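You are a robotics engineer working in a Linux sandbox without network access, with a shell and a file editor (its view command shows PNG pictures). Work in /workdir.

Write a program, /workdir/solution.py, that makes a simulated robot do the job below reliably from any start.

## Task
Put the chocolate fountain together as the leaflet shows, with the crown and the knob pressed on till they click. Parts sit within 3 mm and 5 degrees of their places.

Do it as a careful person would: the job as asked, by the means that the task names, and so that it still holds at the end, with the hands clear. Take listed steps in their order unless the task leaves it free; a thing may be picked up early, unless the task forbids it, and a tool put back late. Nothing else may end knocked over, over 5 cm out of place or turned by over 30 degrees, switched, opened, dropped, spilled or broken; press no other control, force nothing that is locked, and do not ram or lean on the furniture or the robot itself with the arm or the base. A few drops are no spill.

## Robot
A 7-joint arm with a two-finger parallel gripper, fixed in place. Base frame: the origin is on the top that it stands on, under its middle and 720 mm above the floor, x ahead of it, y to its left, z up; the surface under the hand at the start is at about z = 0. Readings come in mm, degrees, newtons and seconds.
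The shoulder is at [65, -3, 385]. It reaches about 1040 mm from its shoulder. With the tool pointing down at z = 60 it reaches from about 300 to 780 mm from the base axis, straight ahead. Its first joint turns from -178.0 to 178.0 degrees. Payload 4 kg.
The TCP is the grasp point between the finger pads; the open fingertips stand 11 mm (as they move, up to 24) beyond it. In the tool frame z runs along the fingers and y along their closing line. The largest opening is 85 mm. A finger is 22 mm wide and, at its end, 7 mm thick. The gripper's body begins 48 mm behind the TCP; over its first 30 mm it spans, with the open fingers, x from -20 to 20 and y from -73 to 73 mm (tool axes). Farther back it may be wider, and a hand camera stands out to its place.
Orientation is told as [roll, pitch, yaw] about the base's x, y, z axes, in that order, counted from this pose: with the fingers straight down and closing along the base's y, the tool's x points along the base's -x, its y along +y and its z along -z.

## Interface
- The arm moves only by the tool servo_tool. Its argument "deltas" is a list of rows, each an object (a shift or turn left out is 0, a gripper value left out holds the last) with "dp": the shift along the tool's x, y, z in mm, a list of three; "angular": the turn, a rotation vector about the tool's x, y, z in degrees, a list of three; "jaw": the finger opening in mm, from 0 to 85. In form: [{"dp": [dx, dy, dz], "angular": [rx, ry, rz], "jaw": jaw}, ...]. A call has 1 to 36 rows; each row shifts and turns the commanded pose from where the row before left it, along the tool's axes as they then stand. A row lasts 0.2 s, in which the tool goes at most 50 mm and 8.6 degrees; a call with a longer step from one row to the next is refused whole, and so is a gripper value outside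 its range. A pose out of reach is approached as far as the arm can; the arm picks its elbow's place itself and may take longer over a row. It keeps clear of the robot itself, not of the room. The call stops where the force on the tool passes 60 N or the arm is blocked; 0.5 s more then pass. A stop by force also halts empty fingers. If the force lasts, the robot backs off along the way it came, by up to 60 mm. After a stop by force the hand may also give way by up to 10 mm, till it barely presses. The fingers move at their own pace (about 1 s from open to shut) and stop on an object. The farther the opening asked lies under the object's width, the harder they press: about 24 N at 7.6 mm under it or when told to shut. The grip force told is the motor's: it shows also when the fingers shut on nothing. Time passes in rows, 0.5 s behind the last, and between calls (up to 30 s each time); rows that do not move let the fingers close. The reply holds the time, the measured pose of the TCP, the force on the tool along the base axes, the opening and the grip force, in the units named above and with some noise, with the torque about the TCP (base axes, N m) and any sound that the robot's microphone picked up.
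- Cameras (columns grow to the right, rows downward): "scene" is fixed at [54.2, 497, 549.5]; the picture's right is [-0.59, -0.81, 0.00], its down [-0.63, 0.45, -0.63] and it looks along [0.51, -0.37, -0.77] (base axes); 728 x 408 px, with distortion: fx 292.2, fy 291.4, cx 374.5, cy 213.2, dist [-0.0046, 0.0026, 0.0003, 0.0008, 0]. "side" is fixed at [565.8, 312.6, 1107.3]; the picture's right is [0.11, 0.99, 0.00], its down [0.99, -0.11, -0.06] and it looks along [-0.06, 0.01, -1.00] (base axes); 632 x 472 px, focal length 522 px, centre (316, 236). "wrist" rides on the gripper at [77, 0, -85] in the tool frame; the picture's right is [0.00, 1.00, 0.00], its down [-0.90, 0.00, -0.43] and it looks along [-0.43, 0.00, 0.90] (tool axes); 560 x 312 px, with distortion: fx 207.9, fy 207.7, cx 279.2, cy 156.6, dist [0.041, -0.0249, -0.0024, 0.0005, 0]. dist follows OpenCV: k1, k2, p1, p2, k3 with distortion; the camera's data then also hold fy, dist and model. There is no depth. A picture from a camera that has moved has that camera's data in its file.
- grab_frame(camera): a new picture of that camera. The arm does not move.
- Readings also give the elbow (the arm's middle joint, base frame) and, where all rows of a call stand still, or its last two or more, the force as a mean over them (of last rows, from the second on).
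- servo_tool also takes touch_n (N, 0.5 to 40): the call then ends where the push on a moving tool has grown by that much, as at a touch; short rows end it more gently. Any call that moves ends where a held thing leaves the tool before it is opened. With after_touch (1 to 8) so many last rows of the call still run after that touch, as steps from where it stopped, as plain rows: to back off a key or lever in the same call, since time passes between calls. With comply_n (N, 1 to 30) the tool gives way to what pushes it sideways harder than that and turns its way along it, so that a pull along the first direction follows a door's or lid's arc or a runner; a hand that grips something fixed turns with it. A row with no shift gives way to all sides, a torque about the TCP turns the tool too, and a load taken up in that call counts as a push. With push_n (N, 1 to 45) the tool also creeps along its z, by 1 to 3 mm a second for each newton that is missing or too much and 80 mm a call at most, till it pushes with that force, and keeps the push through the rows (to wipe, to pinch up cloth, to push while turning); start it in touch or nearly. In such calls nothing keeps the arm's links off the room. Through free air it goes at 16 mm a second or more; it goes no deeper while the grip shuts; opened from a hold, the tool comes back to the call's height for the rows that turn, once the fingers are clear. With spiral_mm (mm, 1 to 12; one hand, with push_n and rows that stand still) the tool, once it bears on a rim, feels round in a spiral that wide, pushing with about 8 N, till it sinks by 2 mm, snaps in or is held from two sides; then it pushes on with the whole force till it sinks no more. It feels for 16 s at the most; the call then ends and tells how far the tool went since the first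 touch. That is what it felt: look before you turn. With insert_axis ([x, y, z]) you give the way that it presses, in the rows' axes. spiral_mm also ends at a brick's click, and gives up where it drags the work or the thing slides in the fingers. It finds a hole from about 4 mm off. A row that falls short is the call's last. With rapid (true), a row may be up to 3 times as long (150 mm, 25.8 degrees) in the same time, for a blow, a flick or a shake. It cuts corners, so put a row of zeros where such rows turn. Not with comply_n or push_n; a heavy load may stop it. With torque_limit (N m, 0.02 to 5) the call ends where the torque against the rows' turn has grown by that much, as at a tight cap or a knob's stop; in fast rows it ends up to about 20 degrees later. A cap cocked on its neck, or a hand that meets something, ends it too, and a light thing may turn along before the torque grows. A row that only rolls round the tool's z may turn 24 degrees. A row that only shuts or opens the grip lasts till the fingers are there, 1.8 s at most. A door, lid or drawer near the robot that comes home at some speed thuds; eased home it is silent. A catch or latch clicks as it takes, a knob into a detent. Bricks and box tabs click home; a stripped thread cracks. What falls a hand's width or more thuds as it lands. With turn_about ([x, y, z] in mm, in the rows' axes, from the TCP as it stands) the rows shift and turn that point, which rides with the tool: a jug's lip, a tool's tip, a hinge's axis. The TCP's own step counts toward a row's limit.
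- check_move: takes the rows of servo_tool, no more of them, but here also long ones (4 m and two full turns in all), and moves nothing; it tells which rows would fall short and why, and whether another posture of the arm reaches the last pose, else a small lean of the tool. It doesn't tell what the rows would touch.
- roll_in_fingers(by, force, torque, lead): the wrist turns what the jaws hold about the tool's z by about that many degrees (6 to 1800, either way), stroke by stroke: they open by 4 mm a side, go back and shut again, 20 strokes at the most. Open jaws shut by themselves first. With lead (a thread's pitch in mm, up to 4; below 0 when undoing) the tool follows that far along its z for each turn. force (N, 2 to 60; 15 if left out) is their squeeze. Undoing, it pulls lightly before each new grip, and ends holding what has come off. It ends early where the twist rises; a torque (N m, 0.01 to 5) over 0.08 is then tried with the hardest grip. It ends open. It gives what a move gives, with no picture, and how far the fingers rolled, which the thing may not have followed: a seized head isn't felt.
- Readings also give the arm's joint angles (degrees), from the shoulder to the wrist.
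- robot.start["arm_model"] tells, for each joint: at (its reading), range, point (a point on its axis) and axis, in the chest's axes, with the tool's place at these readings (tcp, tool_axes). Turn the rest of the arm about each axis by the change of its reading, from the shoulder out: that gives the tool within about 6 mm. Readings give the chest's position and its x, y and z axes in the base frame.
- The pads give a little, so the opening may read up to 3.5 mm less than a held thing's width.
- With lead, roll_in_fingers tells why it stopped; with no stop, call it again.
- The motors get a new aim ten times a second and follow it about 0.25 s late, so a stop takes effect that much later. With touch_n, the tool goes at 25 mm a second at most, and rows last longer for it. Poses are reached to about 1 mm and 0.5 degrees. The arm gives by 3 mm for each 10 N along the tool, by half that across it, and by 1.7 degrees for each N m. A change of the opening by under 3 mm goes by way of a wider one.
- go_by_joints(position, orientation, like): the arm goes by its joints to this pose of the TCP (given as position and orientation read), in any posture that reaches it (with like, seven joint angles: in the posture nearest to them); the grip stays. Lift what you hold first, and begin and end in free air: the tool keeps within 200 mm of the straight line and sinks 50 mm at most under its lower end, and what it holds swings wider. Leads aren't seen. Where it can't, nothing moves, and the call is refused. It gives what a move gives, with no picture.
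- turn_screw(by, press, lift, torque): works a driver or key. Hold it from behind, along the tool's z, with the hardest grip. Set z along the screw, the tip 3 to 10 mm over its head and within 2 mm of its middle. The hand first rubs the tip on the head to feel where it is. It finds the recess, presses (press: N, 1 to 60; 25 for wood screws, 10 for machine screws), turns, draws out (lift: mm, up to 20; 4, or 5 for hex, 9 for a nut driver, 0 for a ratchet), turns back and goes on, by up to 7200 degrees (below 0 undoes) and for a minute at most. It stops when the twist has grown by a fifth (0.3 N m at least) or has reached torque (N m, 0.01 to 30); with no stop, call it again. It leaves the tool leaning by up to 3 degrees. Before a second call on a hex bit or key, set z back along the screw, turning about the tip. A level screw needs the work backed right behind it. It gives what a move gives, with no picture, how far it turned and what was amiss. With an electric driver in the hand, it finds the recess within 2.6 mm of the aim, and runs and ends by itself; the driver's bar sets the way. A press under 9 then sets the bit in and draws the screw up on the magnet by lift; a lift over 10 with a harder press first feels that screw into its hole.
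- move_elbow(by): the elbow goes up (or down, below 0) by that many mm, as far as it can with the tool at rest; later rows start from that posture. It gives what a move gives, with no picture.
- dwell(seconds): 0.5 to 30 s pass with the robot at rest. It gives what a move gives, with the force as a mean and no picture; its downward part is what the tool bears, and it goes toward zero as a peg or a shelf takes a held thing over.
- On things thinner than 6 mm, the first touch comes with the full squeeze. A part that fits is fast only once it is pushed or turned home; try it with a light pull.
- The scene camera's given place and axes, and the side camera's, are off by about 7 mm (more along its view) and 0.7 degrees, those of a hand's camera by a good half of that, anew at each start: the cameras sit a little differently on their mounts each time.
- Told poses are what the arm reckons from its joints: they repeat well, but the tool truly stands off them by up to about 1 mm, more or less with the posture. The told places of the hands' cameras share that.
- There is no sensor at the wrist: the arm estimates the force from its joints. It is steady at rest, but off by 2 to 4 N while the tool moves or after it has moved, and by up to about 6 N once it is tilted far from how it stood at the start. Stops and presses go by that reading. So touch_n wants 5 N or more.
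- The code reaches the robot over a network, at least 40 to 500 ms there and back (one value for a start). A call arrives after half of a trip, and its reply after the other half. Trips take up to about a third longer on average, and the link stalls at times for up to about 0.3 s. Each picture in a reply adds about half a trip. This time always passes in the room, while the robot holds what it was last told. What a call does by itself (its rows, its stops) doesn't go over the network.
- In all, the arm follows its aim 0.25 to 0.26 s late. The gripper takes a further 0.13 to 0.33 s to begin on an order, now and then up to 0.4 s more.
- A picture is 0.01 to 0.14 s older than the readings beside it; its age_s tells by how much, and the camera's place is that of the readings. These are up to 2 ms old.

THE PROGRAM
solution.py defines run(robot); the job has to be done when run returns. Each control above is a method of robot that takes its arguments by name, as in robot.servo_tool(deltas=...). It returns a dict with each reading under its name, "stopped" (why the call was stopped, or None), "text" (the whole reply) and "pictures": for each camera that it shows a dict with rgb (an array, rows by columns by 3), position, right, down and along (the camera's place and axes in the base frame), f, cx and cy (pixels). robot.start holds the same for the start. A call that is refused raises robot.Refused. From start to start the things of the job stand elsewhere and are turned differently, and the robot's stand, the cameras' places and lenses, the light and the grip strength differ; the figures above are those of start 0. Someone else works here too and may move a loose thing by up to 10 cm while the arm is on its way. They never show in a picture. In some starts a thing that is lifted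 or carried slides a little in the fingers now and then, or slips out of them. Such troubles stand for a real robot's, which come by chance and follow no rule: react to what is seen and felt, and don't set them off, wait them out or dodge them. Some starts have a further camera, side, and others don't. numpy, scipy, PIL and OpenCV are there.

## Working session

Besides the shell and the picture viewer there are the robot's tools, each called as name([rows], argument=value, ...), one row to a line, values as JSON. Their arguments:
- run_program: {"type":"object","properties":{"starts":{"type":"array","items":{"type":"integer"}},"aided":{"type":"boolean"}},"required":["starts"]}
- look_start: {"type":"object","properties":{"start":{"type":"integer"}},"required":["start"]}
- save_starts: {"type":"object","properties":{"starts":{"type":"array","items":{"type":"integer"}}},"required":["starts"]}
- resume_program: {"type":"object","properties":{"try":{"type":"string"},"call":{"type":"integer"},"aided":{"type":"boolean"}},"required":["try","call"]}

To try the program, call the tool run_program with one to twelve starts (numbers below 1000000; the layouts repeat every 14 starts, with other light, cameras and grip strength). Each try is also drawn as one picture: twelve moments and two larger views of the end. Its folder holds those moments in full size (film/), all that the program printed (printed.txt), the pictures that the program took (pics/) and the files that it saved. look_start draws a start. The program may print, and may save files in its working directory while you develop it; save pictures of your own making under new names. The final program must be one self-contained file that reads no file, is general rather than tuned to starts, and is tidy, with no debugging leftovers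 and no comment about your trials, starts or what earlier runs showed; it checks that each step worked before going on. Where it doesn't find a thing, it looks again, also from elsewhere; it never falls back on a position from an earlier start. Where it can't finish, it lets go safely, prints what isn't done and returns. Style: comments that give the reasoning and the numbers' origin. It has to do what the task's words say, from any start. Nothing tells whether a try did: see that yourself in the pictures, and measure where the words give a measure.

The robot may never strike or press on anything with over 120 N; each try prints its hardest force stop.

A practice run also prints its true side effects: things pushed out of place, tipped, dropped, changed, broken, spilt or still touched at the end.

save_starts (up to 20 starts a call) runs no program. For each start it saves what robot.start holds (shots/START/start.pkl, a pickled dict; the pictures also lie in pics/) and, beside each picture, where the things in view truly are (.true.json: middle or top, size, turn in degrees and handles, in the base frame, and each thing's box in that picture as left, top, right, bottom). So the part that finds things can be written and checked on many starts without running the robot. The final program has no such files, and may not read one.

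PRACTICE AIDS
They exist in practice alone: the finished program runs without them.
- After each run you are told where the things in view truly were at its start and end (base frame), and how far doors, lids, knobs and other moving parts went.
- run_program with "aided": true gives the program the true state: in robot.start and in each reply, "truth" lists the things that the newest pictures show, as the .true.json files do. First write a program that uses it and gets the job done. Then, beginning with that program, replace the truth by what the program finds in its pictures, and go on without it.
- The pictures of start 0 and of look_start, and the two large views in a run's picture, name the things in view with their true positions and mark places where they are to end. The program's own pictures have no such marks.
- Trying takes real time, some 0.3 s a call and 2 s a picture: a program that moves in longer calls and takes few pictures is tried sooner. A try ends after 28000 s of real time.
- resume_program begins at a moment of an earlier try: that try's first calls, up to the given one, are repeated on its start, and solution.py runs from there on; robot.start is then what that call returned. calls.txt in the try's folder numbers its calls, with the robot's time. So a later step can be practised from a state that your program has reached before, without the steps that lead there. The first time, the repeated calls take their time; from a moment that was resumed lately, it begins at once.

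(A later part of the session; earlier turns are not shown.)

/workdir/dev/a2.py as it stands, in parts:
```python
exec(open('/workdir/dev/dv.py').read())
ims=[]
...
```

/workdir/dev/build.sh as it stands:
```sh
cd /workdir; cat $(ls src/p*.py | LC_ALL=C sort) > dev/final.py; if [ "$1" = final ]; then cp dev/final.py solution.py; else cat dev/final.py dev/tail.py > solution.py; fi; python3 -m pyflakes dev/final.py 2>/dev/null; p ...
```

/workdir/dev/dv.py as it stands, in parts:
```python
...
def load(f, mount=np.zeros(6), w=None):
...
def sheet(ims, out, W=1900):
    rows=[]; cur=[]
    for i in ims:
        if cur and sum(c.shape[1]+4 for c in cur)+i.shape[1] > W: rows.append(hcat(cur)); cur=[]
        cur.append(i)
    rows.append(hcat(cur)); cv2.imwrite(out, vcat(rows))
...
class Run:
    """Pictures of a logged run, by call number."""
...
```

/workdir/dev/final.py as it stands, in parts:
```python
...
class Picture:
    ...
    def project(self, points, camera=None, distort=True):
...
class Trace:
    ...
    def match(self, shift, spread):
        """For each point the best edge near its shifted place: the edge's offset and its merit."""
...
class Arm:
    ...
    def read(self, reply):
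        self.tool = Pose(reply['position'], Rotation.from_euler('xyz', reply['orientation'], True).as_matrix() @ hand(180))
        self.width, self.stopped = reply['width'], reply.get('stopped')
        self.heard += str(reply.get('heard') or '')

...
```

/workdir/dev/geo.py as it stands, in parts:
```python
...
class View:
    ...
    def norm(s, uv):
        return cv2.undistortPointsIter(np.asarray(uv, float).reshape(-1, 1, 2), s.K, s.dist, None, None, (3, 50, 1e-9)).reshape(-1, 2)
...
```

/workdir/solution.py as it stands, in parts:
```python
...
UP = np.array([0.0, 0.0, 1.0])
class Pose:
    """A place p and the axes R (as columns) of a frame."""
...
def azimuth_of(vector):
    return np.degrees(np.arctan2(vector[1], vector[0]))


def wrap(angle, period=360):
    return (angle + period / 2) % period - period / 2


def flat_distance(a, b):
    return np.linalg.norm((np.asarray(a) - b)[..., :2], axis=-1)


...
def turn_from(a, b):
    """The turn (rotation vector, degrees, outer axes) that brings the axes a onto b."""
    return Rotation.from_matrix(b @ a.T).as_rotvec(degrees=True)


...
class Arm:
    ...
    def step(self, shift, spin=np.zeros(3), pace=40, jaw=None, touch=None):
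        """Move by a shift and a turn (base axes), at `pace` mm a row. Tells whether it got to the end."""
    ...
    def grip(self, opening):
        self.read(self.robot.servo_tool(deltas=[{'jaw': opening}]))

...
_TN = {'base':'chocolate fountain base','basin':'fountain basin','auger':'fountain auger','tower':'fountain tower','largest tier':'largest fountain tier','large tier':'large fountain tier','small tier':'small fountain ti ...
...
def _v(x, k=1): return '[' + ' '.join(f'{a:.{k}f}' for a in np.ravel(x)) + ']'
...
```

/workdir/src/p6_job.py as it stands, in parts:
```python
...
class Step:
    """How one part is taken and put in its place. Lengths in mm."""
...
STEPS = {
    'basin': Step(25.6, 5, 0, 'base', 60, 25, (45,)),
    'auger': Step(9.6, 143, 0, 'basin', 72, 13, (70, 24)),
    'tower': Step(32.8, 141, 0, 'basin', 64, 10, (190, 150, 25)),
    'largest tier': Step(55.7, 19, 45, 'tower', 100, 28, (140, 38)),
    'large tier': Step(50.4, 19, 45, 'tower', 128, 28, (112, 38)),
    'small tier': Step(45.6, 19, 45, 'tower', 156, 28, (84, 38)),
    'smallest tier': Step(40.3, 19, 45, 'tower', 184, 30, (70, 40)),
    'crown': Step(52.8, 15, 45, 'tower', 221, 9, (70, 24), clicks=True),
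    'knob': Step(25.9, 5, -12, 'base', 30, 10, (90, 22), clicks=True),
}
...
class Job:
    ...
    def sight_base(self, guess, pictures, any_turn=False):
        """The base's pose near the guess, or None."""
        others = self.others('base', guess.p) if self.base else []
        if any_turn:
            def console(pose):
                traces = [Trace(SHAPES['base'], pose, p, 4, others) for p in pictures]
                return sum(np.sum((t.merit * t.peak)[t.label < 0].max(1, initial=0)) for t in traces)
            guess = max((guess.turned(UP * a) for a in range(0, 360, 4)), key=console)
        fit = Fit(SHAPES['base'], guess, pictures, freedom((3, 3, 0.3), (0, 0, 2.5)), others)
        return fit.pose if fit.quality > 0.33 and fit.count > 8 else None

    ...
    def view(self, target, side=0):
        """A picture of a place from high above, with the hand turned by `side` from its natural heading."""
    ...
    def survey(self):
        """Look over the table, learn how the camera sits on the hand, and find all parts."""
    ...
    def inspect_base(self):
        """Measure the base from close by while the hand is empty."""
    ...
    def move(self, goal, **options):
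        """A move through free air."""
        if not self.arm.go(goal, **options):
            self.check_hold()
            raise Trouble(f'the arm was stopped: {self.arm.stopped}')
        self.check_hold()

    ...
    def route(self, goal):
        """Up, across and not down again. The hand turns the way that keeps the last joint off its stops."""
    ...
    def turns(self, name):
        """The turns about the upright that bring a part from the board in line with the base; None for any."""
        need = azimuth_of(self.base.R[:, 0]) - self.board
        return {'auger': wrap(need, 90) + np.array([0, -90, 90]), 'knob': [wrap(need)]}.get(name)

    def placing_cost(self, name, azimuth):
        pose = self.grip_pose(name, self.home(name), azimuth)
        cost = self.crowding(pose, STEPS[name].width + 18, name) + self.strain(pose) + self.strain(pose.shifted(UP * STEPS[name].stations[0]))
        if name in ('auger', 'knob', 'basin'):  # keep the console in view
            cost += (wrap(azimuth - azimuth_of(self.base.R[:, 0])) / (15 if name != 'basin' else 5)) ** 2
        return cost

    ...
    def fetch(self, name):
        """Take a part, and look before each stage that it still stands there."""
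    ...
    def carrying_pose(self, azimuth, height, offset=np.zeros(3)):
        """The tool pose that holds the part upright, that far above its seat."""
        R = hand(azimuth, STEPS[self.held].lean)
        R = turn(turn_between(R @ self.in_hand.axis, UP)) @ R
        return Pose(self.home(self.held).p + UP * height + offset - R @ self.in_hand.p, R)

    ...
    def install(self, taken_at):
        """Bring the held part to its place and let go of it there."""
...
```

View /workdir/v/a.png

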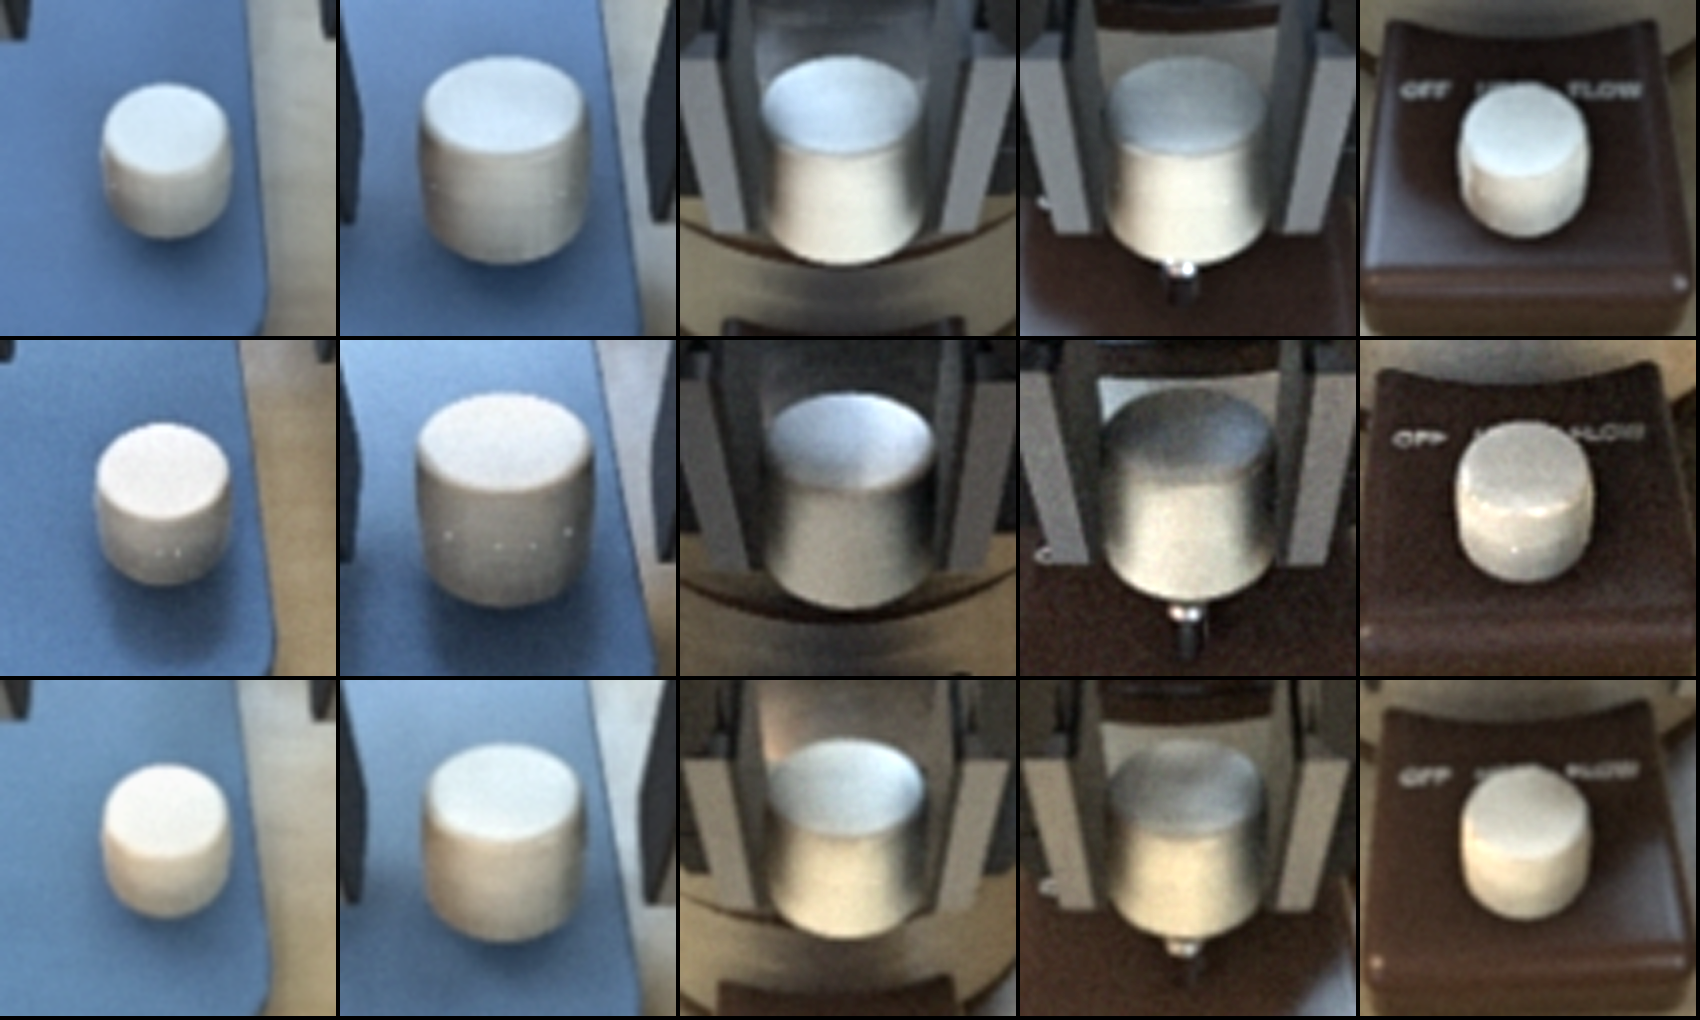

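```bash
cd /workdir; python3 - <<'E'
import pickle
m=pickle.load(open('runs/012_start14/meta.pkl','rb'))
print(m[-1]['truth'][:2])
exec(open('dev/dv.py').read())
import re,glob,collections
D=collections.defaultdict(list)
for f in glob.glob('runs/01[12]_start*/log.txt'):
    L=open(f).read().split('\n')
    for i,l in enumerate(L):
        if 'step[0.0 0.0 60.0]' in l and i+2<len(L):
            mm=re.match(r'\s+fit (.*?) \[\d+\] q([\d.]+) n(\d+) sh([\d.]+) \[.*?\] tilt\[(.*?)\] d\[(.*?)\]',L[i+2])
            D[mm[1]].append([float(mm[2]),float(mm[4]),*map(float,mm[5].split()),*map(float,mm[6].split())])
for k,v in D.items():
    v=np.array(v); print(k,len(v),'qmin',v[:,0].min(),'sh',v[:,1].min(),'tilt max',np.hypot(v[:,2],v[:,3]).max().round(1),'dxy max',np.hypot(v[:,4],v[:,5]).max().round(1),'dz',v[:,6].min(),v[:,6].max())
E
grep -h GAP runs/012_start6/log.txt | sed -n 6,7p; grep -h GAP runs/012_start*/log.txt | awk '{print $2}' | head -0; for s in 1 2 5 6 7 9 13 15; do grep -m1 GAP runs/012_start$s/log.txt; done
```

```text
[{'name': 'chocolate fountain base', 'centre': [380.0, 332.0, 43.0], 'size': [148.0, 212.0, 85.0], 'yaw': 81.0, 'tilt': 0, 'foot_top_z': [0.0, 85.0]}, {'name': 'fountain basin', 'centre': [349.0, 335.0, 123.0], 'size': [173.0, 173.0, 36.0], 'yaw': 166.0, 'tilt': 1, 'foot_top_z': [104.0, 142.0]}]
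basin 12 qmin 0.47 sh 0.78 tilt max 2.2 dxy max 2.5 dz -3.0 0.4
auger 12 qmin 0.47 sh 1.0 tilt max 1.2 dxy max 1.1 dz -0.5 1.0
tower 12 qmin 0.46 sh 1.0 tilt max 0.2 dxy max 1.4 dz -1.0 0.6
largest tier 10 qmin 0.83 sh 0.52 tilt max 0.6 dxy max 1.0 dz 0.1 1.8
large tier 10 qmin 0.52 sh 0.67 tilt max 3.7 dxy max 1.3 dz 0.2 7.4
small tier 10 qmin 0.46 sh 0.77 tilt max 3.1 dxy max 0.9 dz 0.7 6.4
smallest tier 9 qmin 0.32 sh 0.79 tilt max 5.1 dxy max 3.7 dz -4.4 4.3
crown 9 qmin 0.5 sh 1.0 tilt max 1.4 dxy max 1.4 dz -0.5 1.2
knob 9 qmin 0.68 sh 1.0 tilt max 3.0 dxy max 2.1 dz -0.3 1.3
   GAP 28.2 az 50 off [0.0 0.0 0.0] lateral [1.1 0.3]
   GAP 0.3 az 50 off [0.0 0.0 0.0] lateral [0.4 1.0]
   GAP -1.2 az -20 off [0.0 0.0 0.0] lateral [-0.4 0.1]
   GAP -0.1 az -10 off [0.0 0.0 0.0] lateral [-0.5 0.5]
   GAP -0.2 az -10 off [0.0 0.0 0.0] lateral [-0.2 -0.2]
   GAP 0.1 az -10 off [0.0 0.0 0.0] lateral [-0.4 0.5]
   GAP -0.4 az 30 off [0.0 0.0 0.0] lateral [0.1 0.4]
   GAP 0.1 az 20 off [0.0 0.0 0.0] lateral [-0.3 -0.1]
   GAP -0.3 az 0 off [0.0 0.0 0.0] lateral [-0.0 -0.2]
   GAP -0.9 az -20 off [0.0 0.0 0.0] lateral [0.4 -0.0]
```

```bash
cd /workdir; python3 - <<'E'
f='src/p6_job.py'; s=open(f).read()
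s=s.replace("'basin': Step(25.6, 5,","'basin': Step(25.9, 4.5,").replace("Step(9.6, 143,","Step(9.6, 134,").replace("Step(32.8, 141,","Step(33.9, 138,")
s=s.replace("Step(55.7, 19,","Step(55.0, 18,").replace("Step(50.4, 19,","Step(50.4, 18,").replace("Step(45.6, 19,","Step(45.2, 18,").replace("Step(40.3, 19,","Step(40.3, 18,")
s=s.replace("Step(52.8, 15,","Step(53.2, 7,").replace("Step(25.9, 5, -12","Step(25.9, 4, -12")
s=s.replace('''        need = azimuth_of(self.base.R[:, 0]) - self.board
        return {'auger': wrap(need, 90) + np.array([0, -90, 90]), 'knob': [wrap(need)]}.get(name)
''','''        need = azimuth_of(self.base.R[:, 0]) - self.board
        return wrap(need, 90) + np.array([0, -90, 90]) if name == 'auger' else None
''')
s=s.replace("cost += (wrap(azimuth - azimuth_of(self.base.R[:, 0])) / (15 if name != 'basin' else 5)) ** 2","cost += ((abs(wrap(azimuth - azimuth_of(self.base.R[:, 0]))) - 30 * (name == 'basin')) / 5) ** 2")
s=s.replace("fit.quality > 0.33 and fit.count > 8","fit.quality > 0.33 and fit.count > 4")
open(f,'w').write(s)
E
cat > dev/drop.py <<'E'


# ---- practice: let parts fall on purpose and take pictures
def _drop(s, name, rng, out):
    az = s.fetch(name); arm = s.arm
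    az = min(range(-150, 210, 10), key=lambda a: s.placing_cost(name, a))
    goal = s.carrying_pose(az, STEPS[name].stations[0])
    path = [arm.tool] + s.route(goal) + [goal]
    L = [np.linalg.norm(b.p - a.p) for a, b in zip(path, path[1:])]
    f = rng.uniform(0.1, 1.0); at = f * sum(L)
    for a, b, l in zip(path, path[1:], L):
        if at > l: s.move(b, pace=32); at -= l; continue
        rows, axes = arm.rows(b.p - arm.tool.p, turn_from(arm.tool.R, b.R), 32)
        rows[max(0, int(at / l * len(rows)) - 2)]['jaw'] = STEPS[name].width + 10
        arm.read(arm.robot.servo_tool(deltas=rows[:int(at / l * len(rows)) + 3])); arm.axes = arm.tool.R
        break
    near = (arm.tool * s.in_hand).p; s.held = None
    arm.robot.dwell(seconds=3); arm.step(UP * 20, jaw=85)
    ns = [s.view(near * [1, 1, 0], side).n for side in (0, 50, -50)]
    t = _S['truth'].get(_TN[name]); near2 = []
    if t and t['centre'][2] > 0 and flat_distance(t['centre'], near) > 120:
        near2 = [s.view(np.array(t['centre']) * [1, 1, 0], side).n for side in (0, 50, -50)]
    out.append(dict(name=name, near=near, views=ns, more=near2, truth=t, f=f)); _pk.dump(out, open('drops.pkl', 'wb'))
    print(name[:7], f'{f:.1f}', t and (_v(np.array(t['centre'])[:2] - near[:2], 0), t['tilt'], t['foot_top_z'][0]), end='; ')
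    if t and t['centre'][2] > 0: s.loose[name] = Pose([*t['centre'][:2], t['foot_top_z'][0]])
def _practice(s):
    rng = np.random.default_rng(int(abs(s.arm.robot.start['pictures']['scene']['position'][0]) * 1000))
    s.survey(); s.inspect_base(); out = []
    k = [3, 3, 3, 1, 1, 0][rng.integers(6)]
    names = list(STEPS)
    for name in names[:k]: s.install(s.fetch(name))
    for name in names[k:] if k == 3 else names[k:3] + names[7:]:
        try: _drop(s, name, rng, out)
        except Trouble as e:
            print(name[:7], 'TROUBLE', e, end='; '); s.arm.grip(85); s.held = None
Job.run = _practice
E
bash dev/build.sh; cat dev/drop.py >> solution.py
```

```text
989 dev/final.py
```

run_program(starts=[20,21,22,23,24,25,26,27,28,29,30,31], aided=true)

```text
start 20: the program ran to its end; ended at 275 s after 140 calls; force stops 0; side effects: none; picture: runs/013_start20/film.png
truly, at the start (base frame, mm): chocolate fountain base middle [408.0, 402.0, 43.0], turned 76.0 degrees; fountain basin middle [366.0, 53.0, 27.0], turned 92.0 degrees; fountain auger middle [512.0, 36.0, 92.0], turned 92.0 degrees; fountain tower middle [514.0, -35.0, 92.0], turned 92.0 degrees; largest fountain tier middle [331.0, 617.0, 22.0], turned 87.0 degrees; large fountain tier middle [482.0, 739.0, 22.0], turned 87.0 degrees; small fountain tier middle [475.0, 601.0, 22.0], turned 87.0 degrees; smallest fountain tier middle [333.0, 757.0, 22.0], turned 87.0 degrees; fountain crown middle [510.0, 101.0, 21.0], turned 92.0 degrees; control knob middle [508.0, 168.0, 19.0], turned 92.0 degrees; blue drying board middle [411.0, 55.0, 12.0], turned 92.0 degrees; leaflet middle [106.0, 443.0, 133.0], turned 96.0 degrees
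truly, at the end (base frame, mm): chocolate fountain base middle [408.0, 402.0, 43.0], turned 76.0 degrees; fountain basin middle [352.0, 172.0, 27.0], turned -105.0 degrees; fountain auger middle [434.0, 85.0, 21.0], turned 171.0 degrees; fountain tower middle [508.0, 259.0, 83.0], turned 146.0 degrees; largest fountain tier middle [331.0, 617.0, 22.0], turned 87.0 degrees; large fountain tier middle [482.0, 739.0, 22.0], turned 87.0 degrees; small fountain tier middle [475.0, 601.0, 22.0], turned 87.0 degrees; smallest fountain tier middle [333.0, 757.0, 22.0], turned 87.0 degrees; fountain crown middle [390.0, 378.0, 72.0], turned 40.0 degrees; control knob middle [508.0, 168.0, 19.0], turned 92.0 degrees; teal drying board middle [404.0, 674.0, 5.0], turned 87.0 degrees; leaflet middle [106.0, 443.0, 133.0], turned 96.0 degrees
basin 0.8 ('[-22 -243]', 180, 9.0); auger 0.3 ('[-52 -21]', 90, 6.0); tower 0.6 ('[81 11]', 0, 0.0); crown 1.0 ('[13 -32]', 0, 60.0); look_for auger 117
knob TROUBLE the auger is nowhere to be seen;  | calls 140 sim 275 real 405

start 21: the program ran to its end; ended at 236 s after 130 calls; force stops 0; side effects: cf auger on the floor; picture: runs/013_start21/film.png
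truly, at the start (base frame, mm): chocolate fountain base middle [402.0, 346.0, 43.0], turned 120.0 degrees; fountain basin middle [360.0, 55.0, 27.0], turned 93.0 degrees; fountain auger middle [506.0, 40.0, 92.0], turned 93.0 degrees; fountain tower middle [509.0, -31.0, 92.0], turned 93.0 degrees; largest fountain tier middle [345.0, 575.0, 22.0], turned 91.0 degrees; large fountain tier middle [487.0, 705.0, 22.0], turned 91.0 degrees; small fountain tier middle [490.0, 567.0, 22.0], turned 91.0 degrees; smallest fountain tier middle [337.0, 715.0, 22.0], turned 91.0 degrees; fountain crown middle [503.0, 105.0, 21.0], turned 93.0 degrees; control knob middle [500.0, 172.0, 19.0], turned 93.0 degrees; blue drying board middle [405.0, 58.0, 12.0], turned 93.0 degrees
truly, at the end (base frame, mm): chocolate fountain base middle [402.0, 346.0, 43.0], turned 120.0 degrees; fountain basin middle [374.0, 331.0, 78.0], turned 141.0 degrees; fountain auger middle [911.0, -5.0, -708.0], turned 99.0 degrees; fountain tower middle [509.0, -29.0, 92.0], turned 94.0 degrees; largest fountain tier middle [345.0, 575.0, 22.0], turned 91.0 degrees; large fountain tier middle [487.0, 705.0, 22.0], turned 91.0 degrees; small fountain tier middle [490.0, 567.0, 22.0], turned 91.0 degrees; smallest fountain tier middle [337.0, 715.0, 22.0], turned 91.0 degrees; fountain crown middle [500.0, 104.0, 21.0], turned 88.0 degrees; control knob middle [475.0, 369.0, 40.0], turned 68.0 degrees; teal drying board middle [414.0, 636.0, 5.0], turned 91.0 degrees; leaflet middle [135.0, 481.0, 133.0], turned 87.0 degrees; blue drying board middle [405.0, 58.0, 12.0], turned 93.0 degrees
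auger 0.4 ('[461 -164]', 90, -722.0); tower 0.1 ('[2 3]', 0, 9.0); crown 0.5 ('[-2 -0]', 0, 9.0); knob 0.8 ('[6 -17]', 0, 30.0); basin -0.1 | calls 130 sim 235 real 373

start 22: the program ran to its end; ended at 242 s after 151 calls; force stops 0; side effects: none; picture: runs/013_start22/film.png
truly, at the start (base frame, mm): chocolate fountain base middle [424.0, 361.0, 43.0], turned 94.0 degrees; fountain basin middle [365.0, 53.0, 27.0], turned 90.0 degrees; fountain auger middle [510.0, 32.0, 92.0], turned 90.0 degrees; fountain tower middle [510.0, -39.0, 92.0], turned 90.0 degrees; largest fountain tier middle [335.0, 570.0, 22.0], turned 93.0 degrees; large fountain tier middle [474.0, 705.0, 22.0], turned 93.0 degrees; small fountain tier middle [481.0, 567.0, 22.0], turned 93.0 degrees; smallest fountain tier middle [324.0, 710.0, 22.0], turned 93.0 degrees; fountain crown middle [510.0, 97.0, 21.0], turned 90.0 degrees; control knob middle [510.0, 164.0, 19.0], turned 90.0 degrees; leaflet middle [109.0, 409.0, 133.0], turned 92.0 degrees; teal drying board middle [403.0, 633.0, 5.0], turned 93.0 degrees
truly, at the end (base frame, mm): chocolate fountain base middle [424.0, 361.0, 43.0], turned 94.0 degrees; fountain basin middle [392.0, 360.0, 78.0], turned 106.0 degrees; fountain auger middle [415.0, 392.0, 152.0], turned 1.0 degrees; fountain tower middle [504.0, -40.0, 92.0], turned 107.0 degrees; largest fountain tier middle [335.0, 570.0, 22.0], turned 93.0 degrees; large fountain tier middle [474.0, 705.0, 22.0], turned 93.0 degrees; small fountain tier middle [481.0, 567.0, 22.0], turned 93.0 degrees; smallest fountain tier middle [324.0, 710.0, 22.0], turned 93.0 degrees; fountain crown middle [448.0, 150.0, 21.0], turned 85.0 degrees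; control knob middle [515.0, 197.0, 13.0], turned 18.0 degrees; blue drying board middle [410.0, 54.0, 12.0], turned 90.0 degrees
auger 0.9 ('[22 34]', 30, 71.0); tower 0.3 ('[-6 1]', 0, 9.0); look_for crown 103
look_for auger 108
crown TROUBLE the auger is nowhere to be seen; knob 0.5 ('[8 -96]', 90, -3.0); basin -0.5 | calls 151 sim 242 real 408

start 23: the program ran to its end; ended at 369 s after 221 calls; force stops 0; side effects: none; picture: runs/013_start23/film.png
truly, at the start (base frame, mm): chocolate fountain base middle [383.0, 338.0, 43.0], turned 107.0 degrees; fountain basin middle [359.0, 54.0, 27.0], turned 93.0 degrees; fountain auger middle [505.0, 39.0, 92.0], turned 93.0 degrees; fountain tower middle [508.0, -32.0, 92.0], turned 93.0 degrees; largest fountain tier middle [341.0, 590.0, 22.0], turned 86.0 degrees; large fountain tier middle [495.0, 707.0, 22.0], turned 86.0 degrees; small fountain tier middle [485.0, 570.0, 22.0], turned 86.0 degrees; smallest fountain tier middle [346.0, 730.0, 22.0], turned 86.0 degrees; fountain crown middle [501.0, 104.0, 21.0], turned 93.0 degrees; control knob middle [498.0, 171.0, 19.0], turned 93.0 degrees; blue drying board middle [404.0, 56.0, 12.0], turned 93.0 degrees
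truly, at the end (base frame, mm): chocolate fountain base middle [383.0, 338.0, 43.0], turned 107.0 degrees; fountain basin middle [353.0, 329.0, 78.0], turned 132.0 degrees; fountain auger middle [353.0, 329.0, 155.0], turned 107.0 degrees; fountain tower middle [353.0, 330.0, 147.0], turned 143.0 degrees; largest fountain tier middle [345.0, 584.0, 22.0], turned 89.0 degrees; large fountain tier middle [405.0, 457.0, 13.0], turned 107.0 degrees; small fountain tier middle [472.0, 506.0, 23.0], turned 83.0 degrees; smallest fountain tier middle [345.0, 731.0, 22.0], turned 83.0 degrees; fountain crown middle [408.0, 230.0, 12.0], turned -46.0 degrees; control knob middle [456.0, 362.0, 44.0], turned 94.0 degrees; teal drying board middle [415.0, 645.0, 5.0], turned 86.0 degrees; blue drying board middle [404.0, 56.0, 12.0], turned 93.0 degrees; leaflet middle [115.0, 388.0, 133.0], turned 86.0 degrees
largest 0.4 ('[4 -6]', 0, 9.0); large t 0.8 ('[35 86]', 0, 0.0); small t 0.6 ('[66 84]', 2, 8.0); smalles 0.1 ('[-1 1]', 0, 9.0); crown 0.9 ('[53 -101]', 180, 0.0); knob 0.9 ('[-5 -2]', 28, 28.0); basin -0.8, auger -0.7, tower -0.3 | calls 221 sim 368 real 529

start 24: the program ran to its end; ended at 247 s after 137 calls; force stops 0; side effects: cf tower on the floor; picture: runs/013_start24/film.png
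truly, at the start (base frame, mm): chocolate fountain base middle [442.0, 350.0, 43.0], turned 104.0 degrees; fountain basin middle [370.0, 54.0, 27.0], turned 91.0 degrees; fountain auger middle [515.0, 35.0, 92.0], turned 91.0 degrees; fountain tower middle [517.0, -36.0, 92.0], turned 91.0 degrees; largest fountain tier middle [343.0, 611.0, 22.0], turned 90.0 degrees; large fountain tier middle [489.0, 738.0, 22.0], turned 90.0 degrees; small fountain tier middle [488.0, 600.0, 22.0], turned 90.0 degrees; smallest fountain tier middle [339.0, 751.0, 22.0], turned 90.0 degrees; fountain crown middle [514.0, 100.0, 21.0], turned 91.0 degrees; control knob middle [513.0, 167.0, 19.0], turned 91.0 degrees; leaflet middle [117.0, 465.0, 133.0], turned 100.0 degrees
truly, at the end (base frame, mm): chocolate fountain base middle [442.0, 350.0, 43.0], turned 104.0 degrees; fountain basin middle [371.0, 53.0, 27.0], turned 89.0 degrees; fountain auger middle [495.0, 474.0, 16.0], turned -33.0 degrees; fountain tower middle [693.0, -40.0, -696.0], turned 97.0 degrees; largest fountain tier middle [343.0, 611.0, 22.0], turned 90.0 degrees; large fountain tier middle [489.0, 738.0, 22.0], turned 90.0 degrees; small fountain tier middle [488.0, 600.0, 22.0], turned 90.0 degrees; smallest fountain tier middle [339.0, 751.0, 22.0], turned 90.0 degrees; fountain crown middle [514.0, 100.0, 21.0], turned 91.0 degrees; control knob middle [513.0, 165.0, 19.0], turned 92.0 degrees; blue drying board middle [415.0, 55.0, 12.0], turned 91.0 degrees
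basin TROUBLE the basin slipped out of the fingers; auger 1.0 ('[83 132]', 94, -8.0); tower 0.2 ('[176 -5]', 95, -736.0); look_for auger 89
look_for auger 94
crown TROUBLE the auger is nowhere to be seen; knob 0.1 ('[-1 -0]', 0, 9.0);  | calls 137 sim 247 real 359

start 25: the program ran to its end; ended at 376 s after 218 calls; force stops 0; side effects: none; picture: runs/013_start25/film.png
truly, at the start (base frame, mm): chocolate fountain base middle [391.0, 375.0, 43.0], turned 87.0 degrees; fountain basin middle [355.0, 57.0, 27.0], turned 90.0 degrees; fountain auger middle [500.0, 36.0, 92.0], turned 90.0 degrees; fountain tower middle [501.0, -35.0, 92.0], turned 90.0 degrees; largest fountain tier middle [337.0, 551.0, 22.0], turned 96.0 degrees; large fountain tier middle [467.0, 694.0, 22.0], turned 96.0 degrees; small fountain tier middle [483.0, 557.0, 22.0], turned 96.0 degrees; smallest fountain tier middle [317.0, 689.0, 22.0], turned 96.0 degrees; fountain crown middle [499.0, 101.0, 21.0], turned 90.0 degrees; control knob middle [499.0, 168.0, 19.0], turned 90.0 degrees; blue drying board middle [400.0, 57.0, 12.0], turned 90.0 degrees; leaflet middle [115.0, 456.0, 133.0], turned 96.0 degrees
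truly, at the end (base frame, mm): chocolate fountain base middle [391.0, 375.0, 43.0], turned 87.0 degrees; fountain basin middle [360.0, 377.0, 78.0], turned 110.0 degrees; fountain auger middle [359.0, 377.0, 155.0], turned 88.0 degrees; fountain tower middle [359.0, 377.0, 147.0], turned 140.0 degrees; largest fountain tier middle [350.0, 552.0, 22.0], turned 88.0 degrees; large fountain tier middle [465.0, 695.0, 22.0], turned 102.0 degrees; small fountain tier middle [483.0, 560.0, 22.0], turned 94.0 degrees; smallest fountain tier middle [318.0, 687.0, 22.0], turned 94.0 degrees; fountain crown middle [405.0, 268.0, 12.0], turned 102.0 degrees; control knob middle [500.0, 166.0, 19.0], turned 89.0 degrees; blue drying board middle [400.0, 57.0, 12.0], turned 90.0 degrees
largest 0.6 ('[10 38]', 0, 9.0); large t 0.4 ('[-2 0]', 0, 9.0); small t 0.4 ('[-0 2]', 0, 9.0); smalles 0.2 ('[1 -2]', 0, 9.0); crown 0.8 ('[39 -97]', 0, 0.0); knob 0.3 ('[1 -3]', 0, 9.0); basin -0.5, auger -0.4, tower 0.3 | calls 218 sim 376 real 533

start 26: the program ran to its end; ended at 307 s after 161 calls; force stops 0; side effects: none; picture: runs/013_start26/film.png
truly, at the start (base frame, mm): chocolate fountain base middle [438.0, 380.0, 43.0], turned 59.0 degrees; fountain basin middle [359.0, 48.0, 27.0], turned 92.0 degrees; fountain auger middle [505.0, 31.0, 92.0], turned 92.0 degrees; fountain tower middle [507.0, -40.0, 92.0], turned 92.0 degrees; largest fountain tier middle [344.0, 597.0, 22.0], turned 87.0 degrees; large fountain tier middle [494.0, 718.0, 22.0], turned 87.0 degrees; small fountain tier middle [488.0, 580.0, 22.0], turned 87.0 degrees; smallest fountain tier middle [345.0, 737.0, 22.0], turned 87.0 degrees; fountain crown middle [502.0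, 95.0, 21.0], turned 92.0 degrees; control knob middle [500.0, 162.0, 19.0], turned 92.0 degrees; blue drying board middle [404.0, 49.0, 12.0], turned 92.0 degrees
truly, at the end (base frame, mm): chocolate fountain base middle [438.0, 380.0, 43.0], turned 59.0 degrees; fountain basin middle [407.0, 151.0, 27.0], turned -81.0 degrees; fountain auger middle [479.0, 283.0, 12.0], turned -96.0 degrees; fountain tower middle [507.0, -40.0, 92.0], turned 92.0 degrees; largest fountain tier middle [344.0, 597.0, 22.0], turned 87.0 degrees; large fountain tier middle [494.0, 718.0, 22.0], turned 87.0 degrees; small fountain tier middle [488.0, 580.0, 22.0], turned 87.0 degrees; smallest fountain tier middle [345.0, 737.0, 22.0], turned 87.0 degrees; fountain crown middle [550.0, 185.0, 17.0], turned 5.0 degrees; control knob middle [539.0, 222.0, 10.0], turned -156.0 degrees; blue drying board middle [404.0, 49.0, 12.0], turned 92.0 degrees
basin 0.7 ('[-3 -245]', 180, 9.0); auger 0.6 ('[30 -40]', 90, -2.0); look_for auger 77
tower TROUBLE the auger is nowhere to be seen; crown 0.6 ('[100 -88]', 169, -2.0); look_for knob 139
knob 0.5 ('[22 -6]', 0, 0.0);  | calls 161 sim 306 real 449

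start 27: the program ran to its end; ended at 399 s after 263 calls; force stops 0; side effects: none; picture: runs/013_start27/film.png
truly, at the start (base frame, mm): chocolate fountain base middle [384.0, 335.0, 43.0], turned 87.0 degrees; fountain basin middle [361.0, 36.0, 27.0], turned 97.0 degrees; fountain auger middle [507.0, 32.0, 92.0], turned 97.0 degrees; fountain tower middle [516.0, -38.0, 92.0], turned 97.0 degrees; largest fountain tier middle [330.0, 600.0, 22.0], turned 94.0 degrees; large fountain tier middle [467.0, 736.0, 22.0], turned 94.0 degrees; small fountain tier middle [476.0, 599.0, 22.0], turned 94.0 degrees; smallest fountain tier middle [316.0, 739.0, 22.0], turned 94.0 degrees; fountain crown middle [499.0, 97.0, 21.0], turned 97.0 degrees; control knob middle [490.0, 163.0, 19.0], turned 97.0 degrees; leaflet middle [128.0, 437.0, 133.0], turned 92.0 degrees; teal drying board middle [396.0, 664.0, 5.0], turned 94.0 degrees
truly, at the end (base frame, mm): chocolate fountain base middle [384.0, 335.0, 43.0], turned 87.0 degrees; fountain basin middle [353.0, 336.0, 78.0], turned 112.0 degrees; fountain auger middle [353.0, 337.0, 155.0], turned 83.0 degrees; fountain tower middle [353.0, 336.0, 147.0], turned 148.0 degrees; largest fountain tier middle [323.0, 559.0, 22.0], turned 92.0 degrees; large fountain tier middle [391.0, 468.0, 13.0], turned 101.0 degrees; small fountain tier middle [407.0, 468.0, 27.0], turned 83.0 degrees; smallest fountain tier middle [302.0, 720.0, 22.0], turned 96.0 degrees; fountain crown middle [490.0, 165.0, 21.0], turned 128.0 degrees; control knob middle [489.0, 165.0, 19.0], turned 94.0 degrees; blue drying board middle [405.0, 42.0, 12.0], turned 97.0 degrees; leaflet middle [128.0, 437.0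, 133.0], turned 92.0 degrees
largest 0.6 ('[-20 121]', 0, 9.0); look_for large tier 133
large t 0.8 ('[31 88]', 0, 0.0); small t 0.7 ('[37 95]', 15, 3.0); smalles 0.2 ('[-14 -18]', 0, 9.0); crown 0.6 ('[77 -60]', 23, 4.0); knob TROUBLE the knob could not be gripped; basin -0.8, auger -1.1, tower -0.4 | calls 263 sim 399 real 576

start 28: the program ran to its end; ended at 401 s after 231 calls; force stops 0; side effects: none; picture: runs/013_start28/film.png
truly, at the start (base frame, mm): chocolate fountain base middle [380.0, 332.0, 43.0], turned 81.0 degrees; fountain basin middle [370.0, 55.0, 27.0], turned 90.0 degrees; fountain auger middle [515.0, 33.0, 92.0], turned 90.0 degrees; fountain tower middle [515.0, -38.0, 92.0], turned 90.0 degrees; largest fountain tier middle [345.0, 573.0, 22.0], turned 97.0 degrees; large fountain tier middle [474.0, 718.0, 22.0], turned 97.0 degrees; small fountain tier middle [491.0, 581.0, 22.0], turned 97.0 degrees; smallest fountain tier middle [324.0, 712.0, 22.0], turned 97.0 degrees; fountain crown middle [515.0, 98.0, 21.0], turned 90.0 degrees; control knob middle [515.0, 165.0, 19.0], turned 90.0 degrees; leaflet middle [106.0, 423.0, 133.0], turned 88.0 degrees
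truly, at the end (base frame, mm): chocolate fountain base middle [380.0, 332.0, 43.0], turned 81.0 degrees; fountain basin middle [348.0, 337.0, 78.0], turned 99.0 degrees; fountain auger middle [349.0, 337.0, 155.0], turned 81.0 degrees; fountain tower middle [348.0, 337.0, 147.0], turned 140.0 degrees; largest fountain tier middle [343.0, 574.0, 22.0], turned 104.0 degrees; large fountain tier middle [475.0, 719.0, 22.0], turned 101.0 degrees; small fountain tier middle [410.0, 450.0, 13.0], turned 85.0 degrees; smallest fountain tier middle [324.0, 712.0, 22.0], turned 102.0 degrees; fountain crown middle [372.0, 229.0, 23.0], turned -12.0 degrees; control knob middle [516.0, 154.0, 19.0], turned 88.0 degrees; blue drying board middle [415.0, 55.0, 12.0], turned 90.0 degrees
largest 0.4 ('[-3 2]', 0, 9.0); large t 0.1 ('[2 1]', 0, 9.0); small t 0.7 ('[22 46]', 0, 0.0); smalles 0.3 ('[1 -2]', 0, 9.0); look_for crown 183
crown 0.3 ('[-95 109]', 74, -7.0); knob 0.2 ('[1 -11]', 0, 9.0); basin -0.6, auger -0.5, tower 0.2 | calls 231 sim 400 real 515

start 29: the program ran to its end; ended at 275 s after 144 calls; force stops 0; side effects: cf auger on the floor; picture: runs/013_start29/film.png
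truly, at the start (base frame, mm): chocolate fountain base middle [410.0, 362.0, 43.0], turned 60.0 degrees; fountain basin middle [369.0, 46.0, 27.0], turned 93.0 degrees; fountain auger middle [515.0, 31.0, 92.0], turned 93.0 degrees; fountain tower middle [519.0, -40.0, 92.0], turned 93.0 degrees; largest fountain tier middle [345.0, 601.0, 22.0], turned 87.0 degrees; large fountain tier middle [496.0, 722.0, 22.0], turned 87.0 degrees; small fountain tier middle [489.0, 584.0, 22.0], turned 87.0 degrees; smallest fountain tier middle [347.0, 741.0, 22.0], turned 87.0 degrees; fountain crown middle [512.0, 96.0, 21.0], turned 93.0 degrees; control knob middle [509.0, 163.0, 19.0], turned 93.0 degrees; blue drying board middle [414.0, 48.0, 12.0], turned 93.0 degrees
truly, at the end (base frame, mm): chocolate fountain base middle [410.0, 362.0, 43.0], turned 60.0 degrees; fountain basin middle [383.0, 378.0, 78.0], turned 82.0 degrees; fountain auger middle [589.0, -227.0, -708.0], turned -180.0 degrees; fountain tower middle [445.0, 204.0, 27.0], turned 6.0 degrees; largest fountain tier middle [345.0, 601.0, 22.0], turned 87.0 degrees; large fountain tier middle [496.0, 722.0, 22.0], turned 87.0 degrees; small fountain tier middle [489.0, 584.0, 22.0], turned 87.0 degrees; smallest fountain tier middle [347.0, 741.0, 22.0], turned 87.0 degrees; fountain crown middle [512.0, 164.0, 21.0], turned 120.0 degrees; control knob middle [511.0, 164.0, 19.0], turned 92.0 degrees; teal drying board middle [418.0, 658.0, 5.0], turned 87.0 degrees; leaflet middle [137.0, 477.0, 133.0], turned 94.0 degrees
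auger 0.3 ('[78 -258]', 90, -724.0); tower 0.9 ('[59 -176]', 88, -6.0); crown 0.6 ('[64 -73]', 0, 9.0); look_for tower 120
knob TROUBLE the tower is nowhere to be seen; basin 0.8 | calls 144 sim 275 real 411

start 30: the program ran to its end; ended at 300 s after 184 calls; force stops 0; side effects: cf auger on the floor; picture: runs/013_start30/film.png
truly, at the start (base frame, mm): chocolate fountain base middle [420.0, 346.0, 43.0], turned 71.0 degrees; fountain basin middle [369.0, 53.0, 27.0], turned 93.0 degrees; fountain auger middle [514.0, 38.0, 92.0], turned 93.0 degrees; fountain tower middle [518.0, -32.0, 92.0], turned 93.0 degrees; largest fountain tier middle [327.0, 602.0, 22.0], turned 84.0 degrees; large fountain tier middle [484.0, 714.0, 22.0], turned 84.0 degrees; small fountain tier middle [470.0, 577.0, 22.0], turned 84.0 degrees; smallest fountain tier middle [336.0, 741.0, 22.0], turned 84.0 degrees; fountain crown middle [511.0, 103.0, 21.0], turned 93.0 degrees; control knob middle [508.0, 170.0, 19.0], turned 93.0 degrees; blue drying board middle [413.0, 56.0, 12.0], turned 93.0 degrees
truly, at the end (base frame, mm): chocolate fountain base middle [420.0, 346.0, 43.0], turned 71.0 degrees; fountain basin middle [371.0, 74.0, 27.0], turned 91.0 degrees; fountain auger middle [1337.0, 192.0, -708.0], turned -150.0 degrees; fountain tower middle [436.0, -28.0, 32.0], turned 135.0 degrees; largest fountain tier middle [327.0, 602.0, 22.0], turned 84.0 degrees; large fountain tier middle [484.0, 714.0, 22.0], turned 84.0 degrees; small fountain tier middle [470.0, 577.0, 22.0], turned 84.0 degrees; smallest fountain tier middle [336.0, 741.0, 22.0], turned 84.0 degrees; fountain crown middle [492.0, 70.0, 21.0], turned -141.0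 degrees; control knob middle [512.0, 174.0, 19.0], turned 88.0 degrees; teal drying board middle [403.0, 654.0, 5.0], turned 84.0 degrees; leaflet middle [108.0, 450.0, 133.0], turned 88.0 degrees
basin 0.3 ('[-2 -55]', 0, 9.0); auger 0.3 ('[56 -18]', 80, -10.0); look_for auger 70
tower 0.5 ('[-25 -124]', 96, -8.0); crown 0.5 ('[13 -103]', 180, 9.0); look_for tower 160
knob TROUBLE the tower is nowhere to be seen;  | calls 184 sim 299 real 457

start 31: the program ran to its end; ended at 317 s after 160 calls; force stops 0; side effects: cf auger on the floor; cf tower on the floor; picture: runs/013_start31/film.png
truly, at the start (base frame, mm): chocolate fountain base middle [421.0, 366.0, 43.0], turned 86.0 degrees; fountain basin middle [366.0, 46.0, 27.0], turned 99.0 degrees; fountain auger middle [513.0, 46.0, 92.0], turned 99.0 degrees; fountain tower middle [523.0, -25.0, 92.0], turned 99.0 degrees; largest fountain tier middle [339.0, 602.0, 22.0], turned 90.0 degrees; large fountain tier middle [484.0, 730.0, 22.0], turned 90.0 degrees; small fountain tier middle [484.0, 592.0, 22.0], turned 90.0 degrees; smallest fountain tier middle [334.0, 742.0, 22.0], turned 90.0 degrees; fountain crown middle [503.0, 110.0, 21.0], turned 99.0 degrees; control knob middle [493.0, 176.0, 19.0], turned 99.0 degrees; blue drying board middle [410.0, 53.0, 12.0], turned 99.0 degrees
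truly, at the end (base frame, mm): chocolate fountain base middle [421.0, 366.0, 43.0], turned 86.0 degrees; fountain basin middle [389.0, 369.0, 78.0], turned 118.0 degrees; fountain auger middle [962.0, 35.0, -708.0], turned 62.0 degrees; fountain tower middle [534.0, -26.0, -696.0], turned 7.0 degrees; largest fountain tier middle [339.0, 602.0, 22.0], turned 90.0 degrees; large fountain tier middle [484.0, 730.0, 22.0], turned 90.0 degrees; small fountain tier middle [484.0, 592.0, 22.0], turned 90.0 degrees; smallest fountain tier middle [334.0, 742.0, 22.0], turned 90.0 degrees; fountain crown middle [486.0, 218.0, 23.0], turned -81.0 degrees; control knob middle [396.0, 198.0, 13.0], turned -106.0 degrees; blue drying board middle [409.0, 55.0, 12.0], turned 99.0 degrees; leaflet middle [99.0, 402.0, 133.0], turned 99.0 degrees
auger 0.4 ('[496 -132]', 90, -721.0); tower 0.9 ('[144 -396]', 95, -737.0); look_for crown 94
crown 0.5 ('[64 76]', 74, -17.0); look_for knob 132
knob 0.7 ('[-105 -164]', 90, -4.0); basin -1.3 | calls 160 sim 316 real 449
```

```bash
cd /workdir; cat > dev/a3.py <<'E'
exec(open('/workdir/dev/dv.py').read())
ims=[]
for d in sorted(glob.glob('/workdir/runs/013_start*')):
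    r=Run(d)
    for x in pickle.load(open(d+'/drops.pkl','rb')):
        t=x['truth']
        if not t or t['centre'][2]<0 or t['tilt']<10: continue
        P=r[(x['more'] or x['views'])[0]]
        uv=P.project(np.array(t['centre'])).astype(int); h=70 if x['name'] in('basin','auger','tower') else 35
        raw=np.pad(P.raw,((100,100),(100,100),(0,0))); uv=uv+100
        im=raw[uv[1]-h:uv[1]+h, uv[0]-h:uv[0]+h,::-1]
        im=cv2.resize(im,(280,280),interpolation=cv2.INTER_CUBIC)[::-1,::-1].copy()
        im=np.clip(im*(250/np.percentile(im,99.5)),0,255).astype(np.uint8)
        cv2.putText(im,f"{d[-2:]} {x['name']} {t['tilt']}",(3,14),0,0.5,(0,255,255),1)
        ims.append(im)
sheet(ims,'/workdir/v/a.png',W=1750)
E
python3 dev/a3.py
```

```text
(no output)
```

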